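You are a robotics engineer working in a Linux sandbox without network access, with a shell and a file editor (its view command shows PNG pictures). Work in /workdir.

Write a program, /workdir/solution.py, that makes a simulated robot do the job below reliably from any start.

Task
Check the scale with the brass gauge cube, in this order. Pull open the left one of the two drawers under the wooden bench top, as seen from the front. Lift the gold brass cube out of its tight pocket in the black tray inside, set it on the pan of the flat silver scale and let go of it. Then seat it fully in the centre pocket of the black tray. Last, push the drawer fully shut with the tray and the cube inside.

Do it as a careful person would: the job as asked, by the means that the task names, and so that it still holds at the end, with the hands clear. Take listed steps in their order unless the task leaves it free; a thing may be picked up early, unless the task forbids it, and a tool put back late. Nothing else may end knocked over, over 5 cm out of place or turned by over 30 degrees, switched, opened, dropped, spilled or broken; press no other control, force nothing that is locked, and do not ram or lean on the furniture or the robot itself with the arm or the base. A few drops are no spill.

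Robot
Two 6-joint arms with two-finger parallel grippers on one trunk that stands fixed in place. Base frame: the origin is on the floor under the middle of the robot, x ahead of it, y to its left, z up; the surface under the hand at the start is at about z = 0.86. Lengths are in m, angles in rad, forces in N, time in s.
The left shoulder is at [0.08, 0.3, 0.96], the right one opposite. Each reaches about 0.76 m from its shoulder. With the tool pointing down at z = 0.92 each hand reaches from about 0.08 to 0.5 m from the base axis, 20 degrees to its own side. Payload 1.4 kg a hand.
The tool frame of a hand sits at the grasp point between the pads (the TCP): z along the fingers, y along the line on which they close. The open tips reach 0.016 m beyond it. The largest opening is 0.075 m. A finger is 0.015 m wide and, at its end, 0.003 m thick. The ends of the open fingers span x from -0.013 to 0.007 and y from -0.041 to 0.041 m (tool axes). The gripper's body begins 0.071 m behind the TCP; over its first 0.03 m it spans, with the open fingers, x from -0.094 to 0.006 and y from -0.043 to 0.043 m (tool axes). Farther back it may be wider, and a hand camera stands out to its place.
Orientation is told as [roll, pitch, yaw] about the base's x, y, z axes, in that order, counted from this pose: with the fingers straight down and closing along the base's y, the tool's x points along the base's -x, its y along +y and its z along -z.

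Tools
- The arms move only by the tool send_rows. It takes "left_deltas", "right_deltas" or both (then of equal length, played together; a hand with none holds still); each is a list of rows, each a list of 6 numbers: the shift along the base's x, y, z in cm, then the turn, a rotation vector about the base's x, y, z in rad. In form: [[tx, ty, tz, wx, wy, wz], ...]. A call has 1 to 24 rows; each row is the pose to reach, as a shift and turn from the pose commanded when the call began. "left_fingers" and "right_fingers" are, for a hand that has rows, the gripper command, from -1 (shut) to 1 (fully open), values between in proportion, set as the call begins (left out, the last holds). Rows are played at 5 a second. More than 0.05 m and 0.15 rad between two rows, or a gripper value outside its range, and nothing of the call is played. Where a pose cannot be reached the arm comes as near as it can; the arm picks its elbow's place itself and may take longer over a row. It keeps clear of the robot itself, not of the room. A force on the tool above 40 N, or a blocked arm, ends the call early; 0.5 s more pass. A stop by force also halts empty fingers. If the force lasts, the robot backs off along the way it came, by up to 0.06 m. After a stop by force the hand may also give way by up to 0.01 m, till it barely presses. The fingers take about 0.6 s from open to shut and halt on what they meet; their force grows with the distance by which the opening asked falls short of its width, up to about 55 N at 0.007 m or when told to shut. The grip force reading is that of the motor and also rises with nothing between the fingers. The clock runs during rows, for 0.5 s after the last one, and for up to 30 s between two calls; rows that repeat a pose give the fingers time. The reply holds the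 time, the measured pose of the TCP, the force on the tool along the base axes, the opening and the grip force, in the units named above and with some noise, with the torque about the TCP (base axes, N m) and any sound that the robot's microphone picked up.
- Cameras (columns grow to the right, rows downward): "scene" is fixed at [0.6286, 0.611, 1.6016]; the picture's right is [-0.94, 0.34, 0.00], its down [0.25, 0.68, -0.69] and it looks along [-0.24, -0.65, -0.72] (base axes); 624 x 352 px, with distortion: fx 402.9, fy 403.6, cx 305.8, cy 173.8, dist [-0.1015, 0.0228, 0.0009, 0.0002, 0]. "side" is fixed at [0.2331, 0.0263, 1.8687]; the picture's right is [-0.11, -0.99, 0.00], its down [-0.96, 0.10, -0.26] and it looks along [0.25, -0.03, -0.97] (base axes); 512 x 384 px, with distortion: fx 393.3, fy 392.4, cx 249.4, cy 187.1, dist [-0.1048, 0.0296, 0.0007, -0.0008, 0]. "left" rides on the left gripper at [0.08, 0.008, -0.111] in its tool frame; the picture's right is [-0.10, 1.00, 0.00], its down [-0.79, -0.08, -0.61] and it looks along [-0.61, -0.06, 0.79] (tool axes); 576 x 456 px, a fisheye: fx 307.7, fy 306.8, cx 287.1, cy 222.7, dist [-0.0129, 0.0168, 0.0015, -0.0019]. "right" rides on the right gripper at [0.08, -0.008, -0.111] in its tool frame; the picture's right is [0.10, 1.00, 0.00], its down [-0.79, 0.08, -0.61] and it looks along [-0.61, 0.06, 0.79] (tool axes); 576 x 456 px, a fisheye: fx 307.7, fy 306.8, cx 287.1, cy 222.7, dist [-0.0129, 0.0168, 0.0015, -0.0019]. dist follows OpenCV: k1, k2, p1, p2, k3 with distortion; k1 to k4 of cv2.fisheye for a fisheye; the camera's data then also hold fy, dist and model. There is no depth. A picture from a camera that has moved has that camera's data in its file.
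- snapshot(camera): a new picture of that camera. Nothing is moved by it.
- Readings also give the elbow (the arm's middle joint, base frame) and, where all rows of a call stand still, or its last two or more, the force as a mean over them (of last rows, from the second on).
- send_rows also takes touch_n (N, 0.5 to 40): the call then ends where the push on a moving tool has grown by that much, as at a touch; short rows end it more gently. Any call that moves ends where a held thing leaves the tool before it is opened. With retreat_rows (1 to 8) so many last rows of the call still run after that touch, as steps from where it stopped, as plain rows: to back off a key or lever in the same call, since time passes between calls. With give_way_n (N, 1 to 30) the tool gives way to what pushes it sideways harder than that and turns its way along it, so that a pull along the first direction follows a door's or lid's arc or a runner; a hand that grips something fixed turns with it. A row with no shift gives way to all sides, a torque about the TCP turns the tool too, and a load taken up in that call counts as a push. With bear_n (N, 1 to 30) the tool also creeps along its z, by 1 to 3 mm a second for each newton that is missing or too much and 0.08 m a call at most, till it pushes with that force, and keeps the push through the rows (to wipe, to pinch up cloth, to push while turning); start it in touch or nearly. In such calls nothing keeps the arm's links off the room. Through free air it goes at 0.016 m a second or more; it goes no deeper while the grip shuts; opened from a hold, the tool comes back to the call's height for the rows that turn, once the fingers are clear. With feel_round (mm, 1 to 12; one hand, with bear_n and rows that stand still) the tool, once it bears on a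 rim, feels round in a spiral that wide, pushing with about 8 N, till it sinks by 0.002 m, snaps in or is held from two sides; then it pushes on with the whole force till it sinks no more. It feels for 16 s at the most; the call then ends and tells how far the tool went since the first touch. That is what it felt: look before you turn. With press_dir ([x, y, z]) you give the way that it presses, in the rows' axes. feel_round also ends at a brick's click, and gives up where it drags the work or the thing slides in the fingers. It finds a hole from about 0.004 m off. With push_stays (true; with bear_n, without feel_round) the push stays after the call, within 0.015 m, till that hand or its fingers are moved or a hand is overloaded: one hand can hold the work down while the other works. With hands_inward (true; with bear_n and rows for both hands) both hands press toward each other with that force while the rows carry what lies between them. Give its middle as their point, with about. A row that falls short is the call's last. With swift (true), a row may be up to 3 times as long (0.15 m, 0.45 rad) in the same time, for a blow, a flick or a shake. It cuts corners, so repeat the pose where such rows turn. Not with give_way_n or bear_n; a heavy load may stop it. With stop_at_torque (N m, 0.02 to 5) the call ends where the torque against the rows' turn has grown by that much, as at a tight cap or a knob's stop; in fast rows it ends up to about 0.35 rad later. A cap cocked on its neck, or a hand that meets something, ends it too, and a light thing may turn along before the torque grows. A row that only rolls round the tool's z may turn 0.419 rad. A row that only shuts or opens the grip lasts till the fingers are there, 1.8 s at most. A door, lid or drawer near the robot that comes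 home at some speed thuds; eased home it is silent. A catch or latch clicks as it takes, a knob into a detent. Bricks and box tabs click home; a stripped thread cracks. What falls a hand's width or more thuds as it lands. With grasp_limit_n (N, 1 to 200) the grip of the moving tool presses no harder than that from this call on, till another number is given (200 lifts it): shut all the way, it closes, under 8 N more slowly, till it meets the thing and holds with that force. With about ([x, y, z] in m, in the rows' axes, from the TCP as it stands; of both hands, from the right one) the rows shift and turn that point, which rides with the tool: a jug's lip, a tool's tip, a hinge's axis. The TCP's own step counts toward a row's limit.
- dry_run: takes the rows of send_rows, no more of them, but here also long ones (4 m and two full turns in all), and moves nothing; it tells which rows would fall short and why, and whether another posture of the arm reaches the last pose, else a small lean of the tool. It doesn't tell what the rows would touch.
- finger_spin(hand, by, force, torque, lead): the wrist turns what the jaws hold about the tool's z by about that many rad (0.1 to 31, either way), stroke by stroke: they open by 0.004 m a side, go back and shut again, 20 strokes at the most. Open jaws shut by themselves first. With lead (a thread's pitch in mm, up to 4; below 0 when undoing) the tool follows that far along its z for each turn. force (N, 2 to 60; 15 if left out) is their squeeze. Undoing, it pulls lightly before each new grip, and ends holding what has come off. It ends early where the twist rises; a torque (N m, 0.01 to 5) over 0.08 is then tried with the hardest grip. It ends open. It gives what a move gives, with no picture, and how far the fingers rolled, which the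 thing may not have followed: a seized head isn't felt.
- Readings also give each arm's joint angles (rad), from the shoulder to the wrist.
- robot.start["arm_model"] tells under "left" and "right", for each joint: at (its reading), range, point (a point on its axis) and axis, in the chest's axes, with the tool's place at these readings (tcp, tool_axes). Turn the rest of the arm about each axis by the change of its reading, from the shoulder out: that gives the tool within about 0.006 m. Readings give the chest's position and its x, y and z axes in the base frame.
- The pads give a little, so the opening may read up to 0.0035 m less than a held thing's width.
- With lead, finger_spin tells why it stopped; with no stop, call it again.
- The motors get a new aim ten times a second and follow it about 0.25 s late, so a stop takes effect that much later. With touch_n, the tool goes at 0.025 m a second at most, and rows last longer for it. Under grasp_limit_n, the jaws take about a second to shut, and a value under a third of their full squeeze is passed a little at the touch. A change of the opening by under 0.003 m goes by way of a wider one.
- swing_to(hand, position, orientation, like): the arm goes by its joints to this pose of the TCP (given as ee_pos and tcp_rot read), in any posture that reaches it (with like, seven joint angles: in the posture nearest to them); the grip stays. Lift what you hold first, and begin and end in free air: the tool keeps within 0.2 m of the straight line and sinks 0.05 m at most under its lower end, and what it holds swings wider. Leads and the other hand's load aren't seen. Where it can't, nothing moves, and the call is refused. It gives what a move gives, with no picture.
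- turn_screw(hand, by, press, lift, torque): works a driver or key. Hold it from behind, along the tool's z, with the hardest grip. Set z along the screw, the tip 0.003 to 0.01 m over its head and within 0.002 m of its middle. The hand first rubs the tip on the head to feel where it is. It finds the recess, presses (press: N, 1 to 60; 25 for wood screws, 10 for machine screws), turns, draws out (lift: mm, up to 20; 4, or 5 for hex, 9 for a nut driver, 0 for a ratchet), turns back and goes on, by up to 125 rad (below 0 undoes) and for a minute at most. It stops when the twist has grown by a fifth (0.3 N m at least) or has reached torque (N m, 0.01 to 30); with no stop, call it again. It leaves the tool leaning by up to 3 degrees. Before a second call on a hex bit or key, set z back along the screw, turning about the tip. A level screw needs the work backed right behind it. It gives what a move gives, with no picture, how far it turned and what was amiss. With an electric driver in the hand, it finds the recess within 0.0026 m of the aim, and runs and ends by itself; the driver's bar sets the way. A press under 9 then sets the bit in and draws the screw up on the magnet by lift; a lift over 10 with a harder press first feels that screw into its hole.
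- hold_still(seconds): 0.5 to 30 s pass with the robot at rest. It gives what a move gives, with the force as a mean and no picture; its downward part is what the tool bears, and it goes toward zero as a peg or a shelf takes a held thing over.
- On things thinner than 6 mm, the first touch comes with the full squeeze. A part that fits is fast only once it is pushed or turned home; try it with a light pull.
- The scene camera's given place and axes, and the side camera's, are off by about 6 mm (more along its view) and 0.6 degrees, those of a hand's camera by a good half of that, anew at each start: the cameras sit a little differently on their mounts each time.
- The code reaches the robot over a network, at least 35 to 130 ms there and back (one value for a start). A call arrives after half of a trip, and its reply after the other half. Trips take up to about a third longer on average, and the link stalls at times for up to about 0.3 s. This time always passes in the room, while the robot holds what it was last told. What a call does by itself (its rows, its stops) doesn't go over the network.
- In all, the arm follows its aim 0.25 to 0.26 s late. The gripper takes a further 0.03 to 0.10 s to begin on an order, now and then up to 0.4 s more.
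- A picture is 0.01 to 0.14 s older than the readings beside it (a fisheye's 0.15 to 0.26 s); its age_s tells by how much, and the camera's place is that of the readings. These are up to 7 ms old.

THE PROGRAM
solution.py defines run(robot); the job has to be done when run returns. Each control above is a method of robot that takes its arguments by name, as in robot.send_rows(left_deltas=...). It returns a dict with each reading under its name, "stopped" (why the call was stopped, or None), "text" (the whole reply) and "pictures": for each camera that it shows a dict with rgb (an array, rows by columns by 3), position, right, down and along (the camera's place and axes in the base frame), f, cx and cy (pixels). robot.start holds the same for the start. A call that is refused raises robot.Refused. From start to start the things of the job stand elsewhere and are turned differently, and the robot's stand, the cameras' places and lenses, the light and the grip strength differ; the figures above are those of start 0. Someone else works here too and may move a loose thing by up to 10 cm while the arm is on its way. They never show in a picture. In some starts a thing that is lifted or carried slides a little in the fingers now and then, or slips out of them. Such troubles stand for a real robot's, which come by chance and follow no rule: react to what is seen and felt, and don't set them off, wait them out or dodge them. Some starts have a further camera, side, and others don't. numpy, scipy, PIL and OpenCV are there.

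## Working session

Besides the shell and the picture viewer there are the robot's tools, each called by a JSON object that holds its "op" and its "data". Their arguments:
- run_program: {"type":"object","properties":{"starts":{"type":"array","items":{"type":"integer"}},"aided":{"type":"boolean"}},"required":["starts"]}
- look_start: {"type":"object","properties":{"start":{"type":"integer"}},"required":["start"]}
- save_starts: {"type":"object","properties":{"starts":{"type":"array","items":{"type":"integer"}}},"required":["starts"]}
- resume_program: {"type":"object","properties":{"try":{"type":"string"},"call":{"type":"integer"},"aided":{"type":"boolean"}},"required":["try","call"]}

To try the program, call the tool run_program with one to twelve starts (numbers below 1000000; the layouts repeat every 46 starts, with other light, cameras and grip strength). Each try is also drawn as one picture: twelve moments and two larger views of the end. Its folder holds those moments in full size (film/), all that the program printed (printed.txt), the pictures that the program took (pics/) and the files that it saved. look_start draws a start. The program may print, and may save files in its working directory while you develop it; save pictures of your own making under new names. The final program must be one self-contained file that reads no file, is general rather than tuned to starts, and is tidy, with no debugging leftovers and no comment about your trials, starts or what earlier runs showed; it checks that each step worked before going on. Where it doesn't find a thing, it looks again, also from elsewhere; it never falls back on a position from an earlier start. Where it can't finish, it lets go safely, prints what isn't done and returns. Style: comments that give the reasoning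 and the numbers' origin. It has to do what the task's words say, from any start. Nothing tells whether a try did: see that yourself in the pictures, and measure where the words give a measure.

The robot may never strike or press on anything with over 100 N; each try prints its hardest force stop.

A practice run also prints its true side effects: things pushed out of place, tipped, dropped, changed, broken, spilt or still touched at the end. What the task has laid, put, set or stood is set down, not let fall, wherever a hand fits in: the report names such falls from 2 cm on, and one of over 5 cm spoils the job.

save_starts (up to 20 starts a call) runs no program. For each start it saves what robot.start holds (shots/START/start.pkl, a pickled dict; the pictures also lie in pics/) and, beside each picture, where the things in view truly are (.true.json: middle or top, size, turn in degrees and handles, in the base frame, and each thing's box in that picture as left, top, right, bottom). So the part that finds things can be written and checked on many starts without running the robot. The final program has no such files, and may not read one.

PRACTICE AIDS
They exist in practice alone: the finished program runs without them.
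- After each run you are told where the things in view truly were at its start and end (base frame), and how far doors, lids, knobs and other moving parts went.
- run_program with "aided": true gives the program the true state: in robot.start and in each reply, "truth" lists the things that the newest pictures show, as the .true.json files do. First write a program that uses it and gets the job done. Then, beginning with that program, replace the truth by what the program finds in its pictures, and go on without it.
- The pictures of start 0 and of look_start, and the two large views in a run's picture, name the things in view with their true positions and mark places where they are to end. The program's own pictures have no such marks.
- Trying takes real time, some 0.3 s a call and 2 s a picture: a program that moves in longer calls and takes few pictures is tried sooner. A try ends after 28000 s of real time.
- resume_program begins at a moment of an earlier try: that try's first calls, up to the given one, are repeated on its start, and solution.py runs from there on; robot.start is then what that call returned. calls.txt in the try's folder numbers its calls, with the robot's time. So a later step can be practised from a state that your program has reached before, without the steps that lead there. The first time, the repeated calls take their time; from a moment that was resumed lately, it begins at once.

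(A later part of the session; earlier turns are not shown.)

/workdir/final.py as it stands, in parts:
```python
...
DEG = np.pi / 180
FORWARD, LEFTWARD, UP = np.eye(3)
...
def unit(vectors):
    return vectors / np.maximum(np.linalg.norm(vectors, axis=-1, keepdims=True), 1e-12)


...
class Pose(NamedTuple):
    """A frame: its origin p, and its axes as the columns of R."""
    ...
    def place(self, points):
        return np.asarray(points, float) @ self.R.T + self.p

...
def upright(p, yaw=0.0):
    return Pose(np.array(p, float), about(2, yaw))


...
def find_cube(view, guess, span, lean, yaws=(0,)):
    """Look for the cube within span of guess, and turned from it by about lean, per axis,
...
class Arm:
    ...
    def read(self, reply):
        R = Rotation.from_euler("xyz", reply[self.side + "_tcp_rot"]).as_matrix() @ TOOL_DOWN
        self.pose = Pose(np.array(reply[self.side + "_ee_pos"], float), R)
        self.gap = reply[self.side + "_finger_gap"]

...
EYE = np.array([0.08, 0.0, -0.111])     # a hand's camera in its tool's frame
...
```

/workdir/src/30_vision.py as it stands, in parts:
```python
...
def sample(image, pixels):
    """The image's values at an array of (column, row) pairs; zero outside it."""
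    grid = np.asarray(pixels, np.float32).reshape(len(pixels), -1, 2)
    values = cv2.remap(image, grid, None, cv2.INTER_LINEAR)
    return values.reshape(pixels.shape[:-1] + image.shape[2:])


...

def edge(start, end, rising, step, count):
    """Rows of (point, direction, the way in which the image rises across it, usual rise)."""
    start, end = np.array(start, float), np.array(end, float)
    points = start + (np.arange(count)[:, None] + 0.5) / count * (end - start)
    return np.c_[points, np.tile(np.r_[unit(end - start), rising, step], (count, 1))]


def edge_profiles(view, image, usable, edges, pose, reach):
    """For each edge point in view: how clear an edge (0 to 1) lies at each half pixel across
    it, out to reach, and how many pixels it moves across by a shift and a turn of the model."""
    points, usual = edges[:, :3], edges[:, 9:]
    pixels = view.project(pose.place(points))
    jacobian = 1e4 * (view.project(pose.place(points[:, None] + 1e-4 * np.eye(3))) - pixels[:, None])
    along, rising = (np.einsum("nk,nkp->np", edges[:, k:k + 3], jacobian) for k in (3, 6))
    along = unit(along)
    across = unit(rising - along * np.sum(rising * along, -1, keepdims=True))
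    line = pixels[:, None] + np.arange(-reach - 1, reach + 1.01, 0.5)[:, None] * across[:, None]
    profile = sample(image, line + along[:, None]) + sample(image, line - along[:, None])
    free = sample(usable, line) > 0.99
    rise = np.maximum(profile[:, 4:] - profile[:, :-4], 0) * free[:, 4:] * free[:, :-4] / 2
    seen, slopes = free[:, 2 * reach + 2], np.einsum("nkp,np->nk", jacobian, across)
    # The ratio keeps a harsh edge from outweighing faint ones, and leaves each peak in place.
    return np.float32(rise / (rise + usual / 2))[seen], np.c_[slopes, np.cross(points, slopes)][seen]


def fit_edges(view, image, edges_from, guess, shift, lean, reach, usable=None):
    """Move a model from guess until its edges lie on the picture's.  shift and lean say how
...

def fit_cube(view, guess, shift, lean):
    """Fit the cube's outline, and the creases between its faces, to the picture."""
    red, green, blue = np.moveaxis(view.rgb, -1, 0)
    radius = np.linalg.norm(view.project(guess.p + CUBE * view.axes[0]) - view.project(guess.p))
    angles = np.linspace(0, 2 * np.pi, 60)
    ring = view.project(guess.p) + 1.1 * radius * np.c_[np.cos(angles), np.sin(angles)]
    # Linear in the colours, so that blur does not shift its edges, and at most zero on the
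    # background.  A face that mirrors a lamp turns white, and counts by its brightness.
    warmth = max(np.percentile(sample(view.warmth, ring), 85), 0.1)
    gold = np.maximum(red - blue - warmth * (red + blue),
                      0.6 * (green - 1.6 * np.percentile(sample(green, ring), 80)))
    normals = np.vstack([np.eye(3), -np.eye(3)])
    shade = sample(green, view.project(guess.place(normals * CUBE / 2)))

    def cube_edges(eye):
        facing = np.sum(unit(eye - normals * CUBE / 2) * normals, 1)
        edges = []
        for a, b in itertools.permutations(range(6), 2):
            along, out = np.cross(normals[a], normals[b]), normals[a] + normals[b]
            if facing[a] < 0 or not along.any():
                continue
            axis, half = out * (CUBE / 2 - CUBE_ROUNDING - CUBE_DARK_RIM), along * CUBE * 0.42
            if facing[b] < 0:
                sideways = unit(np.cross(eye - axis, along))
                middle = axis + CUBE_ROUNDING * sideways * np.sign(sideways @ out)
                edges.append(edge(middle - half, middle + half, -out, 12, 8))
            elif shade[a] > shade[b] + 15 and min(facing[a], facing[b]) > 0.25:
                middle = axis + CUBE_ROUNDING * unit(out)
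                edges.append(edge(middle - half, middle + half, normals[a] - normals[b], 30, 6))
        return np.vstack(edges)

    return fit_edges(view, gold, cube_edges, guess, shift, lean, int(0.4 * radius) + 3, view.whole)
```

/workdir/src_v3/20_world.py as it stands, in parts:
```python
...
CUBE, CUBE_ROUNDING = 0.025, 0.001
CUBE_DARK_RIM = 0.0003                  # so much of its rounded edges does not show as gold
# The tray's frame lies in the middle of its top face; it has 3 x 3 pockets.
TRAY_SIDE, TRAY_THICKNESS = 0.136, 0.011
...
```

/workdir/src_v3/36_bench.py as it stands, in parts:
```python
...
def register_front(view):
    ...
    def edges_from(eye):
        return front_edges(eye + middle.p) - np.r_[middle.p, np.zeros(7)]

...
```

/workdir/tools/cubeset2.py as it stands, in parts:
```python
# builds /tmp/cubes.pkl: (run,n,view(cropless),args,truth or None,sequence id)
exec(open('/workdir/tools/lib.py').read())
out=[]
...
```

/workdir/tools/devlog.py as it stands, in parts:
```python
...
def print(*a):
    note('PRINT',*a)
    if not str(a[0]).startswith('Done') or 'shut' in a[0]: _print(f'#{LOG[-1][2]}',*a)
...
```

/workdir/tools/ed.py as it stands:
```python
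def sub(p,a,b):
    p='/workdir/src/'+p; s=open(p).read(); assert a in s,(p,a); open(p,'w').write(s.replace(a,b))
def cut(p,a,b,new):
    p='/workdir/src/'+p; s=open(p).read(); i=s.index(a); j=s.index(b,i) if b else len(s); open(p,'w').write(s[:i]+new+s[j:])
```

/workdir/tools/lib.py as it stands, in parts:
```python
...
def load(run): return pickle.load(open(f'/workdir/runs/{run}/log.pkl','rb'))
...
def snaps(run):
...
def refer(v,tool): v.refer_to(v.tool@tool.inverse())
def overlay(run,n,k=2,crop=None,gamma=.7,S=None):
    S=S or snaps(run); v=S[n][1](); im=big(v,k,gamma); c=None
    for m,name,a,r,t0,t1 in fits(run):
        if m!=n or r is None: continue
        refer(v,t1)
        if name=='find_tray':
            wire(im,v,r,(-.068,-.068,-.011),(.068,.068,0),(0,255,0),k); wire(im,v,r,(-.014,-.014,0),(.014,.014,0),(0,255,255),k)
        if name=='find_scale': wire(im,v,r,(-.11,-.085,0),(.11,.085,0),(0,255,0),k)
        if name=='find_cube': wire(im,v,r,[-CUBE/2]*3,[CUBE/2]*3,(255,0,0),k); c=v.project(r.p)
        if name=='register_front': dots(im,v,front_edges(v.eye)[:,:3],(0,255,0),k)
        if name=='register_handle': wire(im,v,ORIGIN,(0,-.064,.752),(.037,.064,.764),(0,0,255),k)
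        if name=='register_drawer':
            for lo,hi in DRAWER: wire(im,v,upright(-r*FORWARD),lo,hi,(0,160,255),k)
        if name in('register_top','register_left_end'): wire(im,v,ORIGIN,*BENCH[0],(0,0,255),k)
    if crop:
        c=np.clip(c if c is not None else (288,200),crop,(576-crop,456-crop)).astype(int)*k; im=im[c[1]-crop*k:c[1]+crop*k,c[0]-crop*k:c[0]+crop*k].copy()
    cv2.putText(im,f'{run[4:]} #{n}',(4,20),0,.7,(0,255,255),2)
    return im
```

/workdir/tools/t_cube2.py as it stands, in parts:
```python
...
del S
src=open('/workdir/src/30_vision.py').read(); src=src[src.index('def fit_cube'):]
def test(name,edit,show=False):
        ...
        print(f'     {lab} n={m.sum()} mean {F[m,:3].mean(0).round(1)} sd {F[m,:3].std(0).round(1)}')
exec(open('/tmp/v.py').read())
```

View /tmp/ov.png

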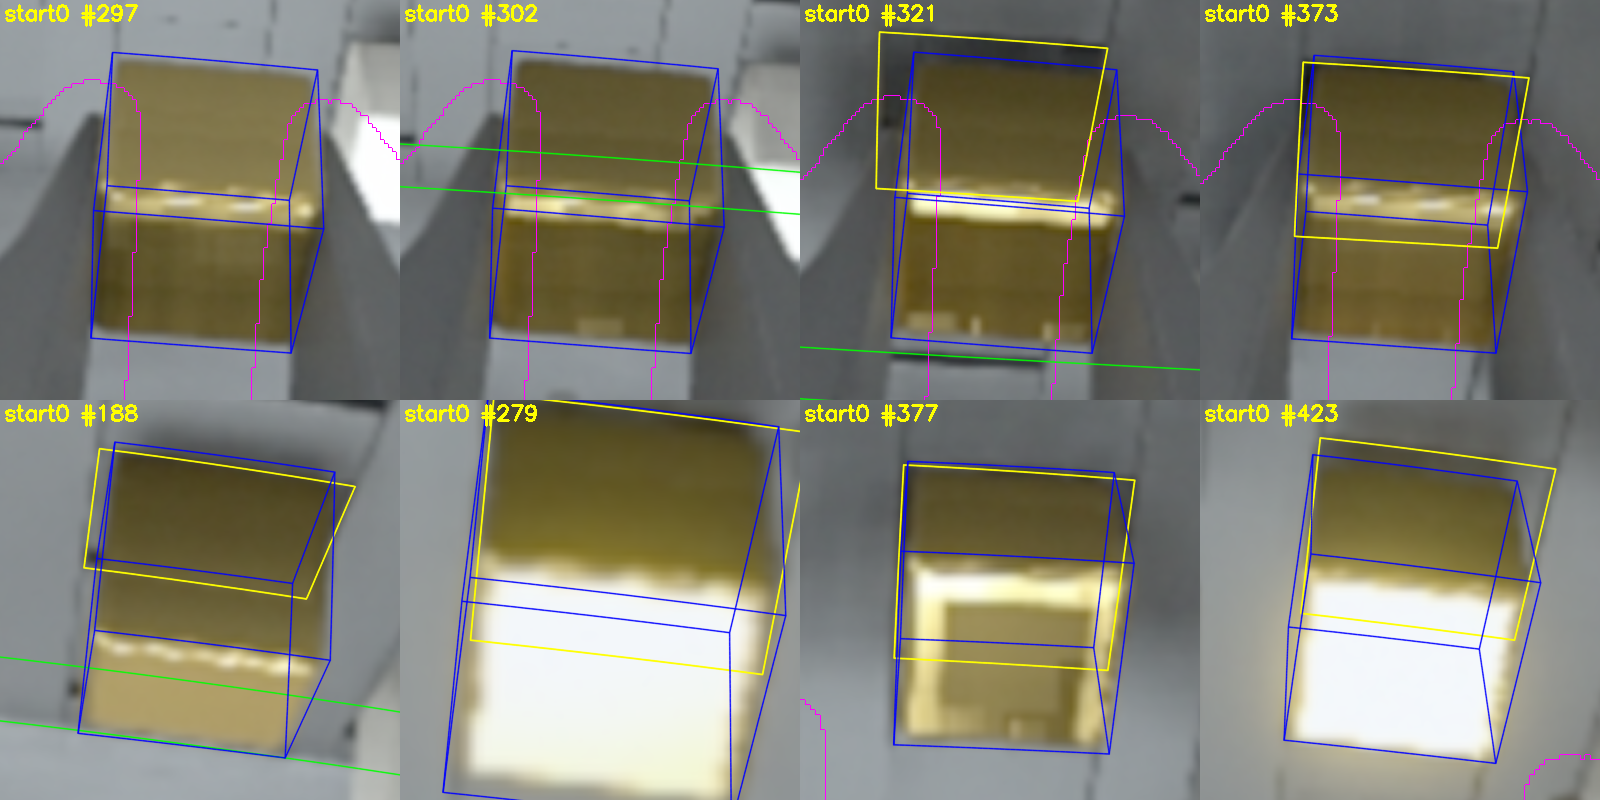

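```bash
cd /workdir && cat > /tmp/e.py <<'EOF'
exec(open('/workdir/tools/ed.py').read())
cut('30_vision.py','def edge(start','def edge_profiles','''def edge(start, end, rising, step, count, layer=0):
    """Rows of (point, direction, the way in which the image rises across it, usual rise,
    layer of the image in which it shows)."""
    start, end = np.array(start, float), np.array(end, float)
    points = start + (np.arange(count)[:, None] + 0.5) / count * (end - start)
    return np.c_[points, np.tile(np.r_[unit(end - start), rising, step, layer], (count, 1))]


''')
sub('30_vision.py','points, usual = edges[:, :3], edges[:, 9:]','points, usual, layers = edges[:, :3], edges[:, 9:10], edges[:, 10].astype(int)')
sub('30_vision.py','''    free = sample(usable, line) > 0.99
''','''    profile = np.atleast_3d(profile)[np.arange(len(edges)), :, layers]
    free = sample(usable, line) > 0.99
''')
sub('36_bench.py','np.zeros(7)','np.zeros(8)')
cut('30_vision.py','    normals = np.vstack([np.eye(3)',None,'''    normals = np.vstack([np.eye(3), -np.eye(3)])
    top = np.argmax(normals @ guess.R[2])

    def cube_edges(eye):
        facing = np.sum(unit(eye - normals * CUBE / 2) * normals, 1)
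        edges = []
        for a, b in itertools.permutations(range(6), 2):
            along, out = np.cross(normals[a], normals[b]), normals[a] + normals[b]
            if facing[a] < 0 or not along.any():
                continue
            axis, half = out * (CUBE / 2 - CUBE_ROUNDING - CUBE_DARK_RIM), along * CUBE * 0.42
            if facing[b] < 0:
                sideways = unit(np.cross(eye - axis, along))
                middle = axis + CUBE_ROUNDING * sideways * np.sign(sideways @ out)
                edges.append(edge(middle - half, middle + half, -out, 12, 8))
            elif a == top and min(facing[a], facing[b]) > 0.2:
                # The lamps glint along the top's rounded edges, above the duller sides.
                middle = out * (CUBE / 2 - CUBE_DARK_RIM) + CUBE_GLINT * (normals[a] - normals[b])
                edges.append(edge(middle - half, middle + half, normals[a] - normals[b], 30, 8, 1))
        return np.vstack(edges)

    return fit_edges(view, np.dstack([gold, green]), cube_edges, guess, shift, lean,
                     int(0.4 * radius) + 3, view.whole)
''')
sub('20_world.py','''# The tray's frame''','''CUBE_GLINT = 0.0
# The tray's frame''')
EOF
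python3 /tmp/e.py; python3 tools/cubeset2.py 014_start{0,5,7,11,28} 022_start0 | tail -1; cat > tools/t_cube3.py <<'EOF'
exec(open('/workdir/tools/lib.py').read())
D=pickle.load(open('/tmp/cubes.pkl','rb')); VS=[]; cur=None; cnt={}
for run,n,a,t1,held,seq,tr in D:
    if not tr or tr[1]!='find_tray' or np.linalg.norm(tr[0]-Pose(*t1).place(EYE))>0.26: continue
    if held:
        cnt[seq]=cnt.get(seq,0)+1
        if cnt[seq]%4!=2: continue
    if cur!=run: S=snaps(run); cur=run
    v=S[n][1](); refer(v,Pose(*t1)); v.wood=v.light=None; VS.append((run,n,v,[Pose(*a[0])]+a[1:],held,seq,tr))
del S
src=open('/workdir/src/30_vision.py').read(); src=src[src.index('def fit_cube'):]
def test(name,edit=(),show=False,**G):
    s=src; globals().update(G)
    for x,y in edit: assert x in s,x; s=s.replace(x,y)
    exec(s,globals()); O=[]
    for run,n,v,a,held,seq,tr in VS:
        g=upright(a[0].p,a[0].yaw); c=find_cube(v,g,0.04,6*DEG)
        if c is None: print('miss',run,n); continue
        s_=unit(tr[0]-v.eye); d=(c.p-tr[0])*1e3; f=unit(s_*[1,1,0])
        O.append((held,tr[2],c.R[:,2]@f/DEG,c.R[:,2]@np.cross(UP,f)/DEG,d@s_,d@np.cross(s_,v.axes[0]),-np.arcsin(s_[2])/DEG,np.linalg.norm(tr[0]-v.eye)*100,n,int(run.split('start')[1])))
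    O=np.array(O,float); m=(O[:,0]==0)&(O[:,1]==0); h=O[:,0]==1
    print(name,G,f'free n={m.sum()} lean,side,range,up mean',O[m,2:6].mean(0).round(1),'sd',O[m,2:6].std(0).round(1),f'| held n={h.sum()} |lean|-true',(np.hypot(O[h,2],O[h,3])-O[h,1]).mean().round(1),(np.hypot(O[h,2],O[h,3])-O[h,1]).std().round(1),'range,up',O[h,4:6].mean(0).round(1),O[h,4:6].std(0).round(1),'| tilted',O[(O[:,0]==0)&(O[:,1]>3),2].round())
    if show:
        for o in O[m]:
            if np.hypot(o[2],o[3])>2.5: print(o[2:].round(1))
    return O
exec(open('/tmp/v.py').read())
EOF
cat > /tmp/v.py <<'EOF'
test('',CUBE_GLINT=0.0); test('',CUBE_GLINT=0.0005,show=True)
EOF
time python3 tools/t_cube3.py
```

```text
328 210 247
miss 014_start11 46
 {'CUBE_GLINT': 0.0} free n=43 lean,side,range,up mean [-0.1  0.  -1.2  0.4] sd [1.9 1.3 3.9 0.6] | held n=40 |lean|-true -0.7 2.3 range,up [0.1 0. ] [0.9 0.5] | tilted [-8. -5. -3. -4. -8. -8. -5. -4. -3. -4. -4. -2. -6. -6. -6. -3. -3.]
miss 014_start11 46
 {'CUBE_GLINT': 0.0005} free n=43 lean,side,range,up mean [-1.8  0.4 -1.6  0.2] sd [1.9 1.4 3.9 0.6] | held n=40 |lean|-true 0.8 2.8 range,up [ 0.1 -0. ] [1.1 0.5] | tilted [ -9.  -6.  -5.  -6. -10. -10.  -6.  -6.  -5.  -5.  -6.  -5.  -6.  -7.  -8.  -5.  -5.]
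[-5.2  2.7  0.8  0.6 30.4 14.9 40.   0. ]
[ -3.2  -0.2  -1.6   0.4  38.8  21.3 220.    0. ]
[-3.7 -1.8 -0.8  0.7 45.5 23.  23.   5. ]
[-3.9 -2.5  0.6  0.5 39.9 19.3 25.   5. ]
[ -4.2   1.7  -2.7   0.4  51.2  21.5 173.    5. ]
[-2.7  0.   3.1  1.4 24.9 19.2 26.   7. ]
[-3.3  0.6 -1.5  0.4 10.7 14.1 31.   7. ]
[-2.5  0.8  0.1  1.6 34.4 22.2 37.  11. ]
[-4.2 -0.4  1.6  1.3 32.1 22.1 26.  28. ]
[-3.3 -0.1  5.7 -0.3 27.2 18.7 28.  28. ]
[-2.5 -1.  -1.9 -0.2 17.2 16.4 30.  28. ]
[ -2.4   0.9  -2.4  -0.1  63.4  21.5 134.   28. ]
[ -3.5   1.2   1.1   0.4  27.5  17.8 188.    0. ]
[ -3.   -0.1  -2.1   0.1  34.2  21.  190.    0. ]
[  0.5   4.9  -5.9  -0.6  57.   24.7 192.    0. ]
[ -3.3   0.4  -1.8  -0.1  44.6  17.  196.    0. ]
[ -3.7   0.3  -1.8  -0.1  38.1  15.2 198.    0. ]
[  0.3   5.    6.1  -1.   65.5  25.7 281.    0. ]
[ -2.9   0.6  -1.2  -0.2  48.4  15.1 289.    0. ]
[  2.8   1.5  -1.9  -0.3  59.7  18.7 377.    0. ]
[ -3.9   0.1  -1.1  -0.1  43.7  17.1 386.    0. ]
[ -4.7   1.9   0.2   0.1  37.7  15.1 389.    0. ]
real	0m21.891s
user	0m20.911s
sys	0m1.311s
```

```bash
cd /workdir && sed -i 's/find_cube(v,g,0.04,6\*DEG)/find_cube(v,g,0.04,PRIOR*DEG)/' tools/t_cube3.py && cat > /tmp/v.py <<'EOF'
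O=test('',CUBE_GLINT=0.0,PRIOR=12)
print(O[(O[:,0]==0)&(O[:,1]>3)][:,1:].round(1))
m=(O[:,0]==0)&(O[:,1]==0)&(O[:,7]<20)&(O[:,6]>25); print(m.sum(),O[m,2:6].mean(0),O[m,2:6].std(0))
EOF
python3 tools/t_cube3.py
```

```text
miss 014_start11 46
miss 014_start11 297
 {'CUBE_GLINT': 0.0, 'PRIOR': 12} free n=43 lean,side,range,up mean [-0.1  0.3 -0.7  0.3] sd [2.7 1.9 3.5 0.6] | held n=40 |lean|-true -0.2 1.8 range,up [-0.   0.1] [0.7 0.4] | tilted [-7. -5. -3. -4. -8. -8. -5. -3. -4. -4. -3. -3. -6. -6. -3. -3.]
[[  8.   -7.5  -1.5   1.5   0.4  63.8  22.3 238.    7. ]
 [  8.   -4.7  -6.4   5.7   0.2  63.1  24.6 240.    7. ]
 [  8.   -3.5  -1.    5.1   0.4  54.8  19.6 243.    7. ]
 [  8.   -4.4  -0.4   0.7   0.6  49.6  16.8 245.    7. ]
 [  8.   -7.8  -0.7  -0.6   0.5  43.4  14.5 249.    7. ]
 [  8.   -8.5  -1.4  -0.2   0.6  44.6  14.5 252.    7. ]
 [  7.   -5.1   2.7  -4.9   6.9  64.1  23.1 295.   11. ]
 [  7.   -3.3   0.4   1.9  -0.1  58.6  19.9 300.   11. ]
 [  7.   -3.6  -1.7   1.2  -0.1  51.8  16.8 302.   11. ]
 [  7.   -3.9  -0.5  -0.5   0.   47.7  14.6 306.   11. ]
 [  7.   -2.6   4.5   0.8  -0.5  49.5  18.5 423.    0. ]
 [  7.   -3.2  -8.7   5.8  -0.7  55.2  22.1 425.    0. ]
 [  7.   -6.4   1.2   3.1  -0.5  65.3  25.5 427.    0. ]
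 [  7.   -6.2   2.1   1.3  -0.4  58.2  19.6 429.    0. ]
 [  7.   -3.2   0.6   1.4  -0.1  53.4  16.9 432.    0. ]
 [  7.   -3.4   0.9   0.8  -0.3  48.6  14.8 435.    0. ]]
17 [-0.1351  0.4231  0.202   0.3065] [2.4263 1.1565 1.9733 0.5303]
```

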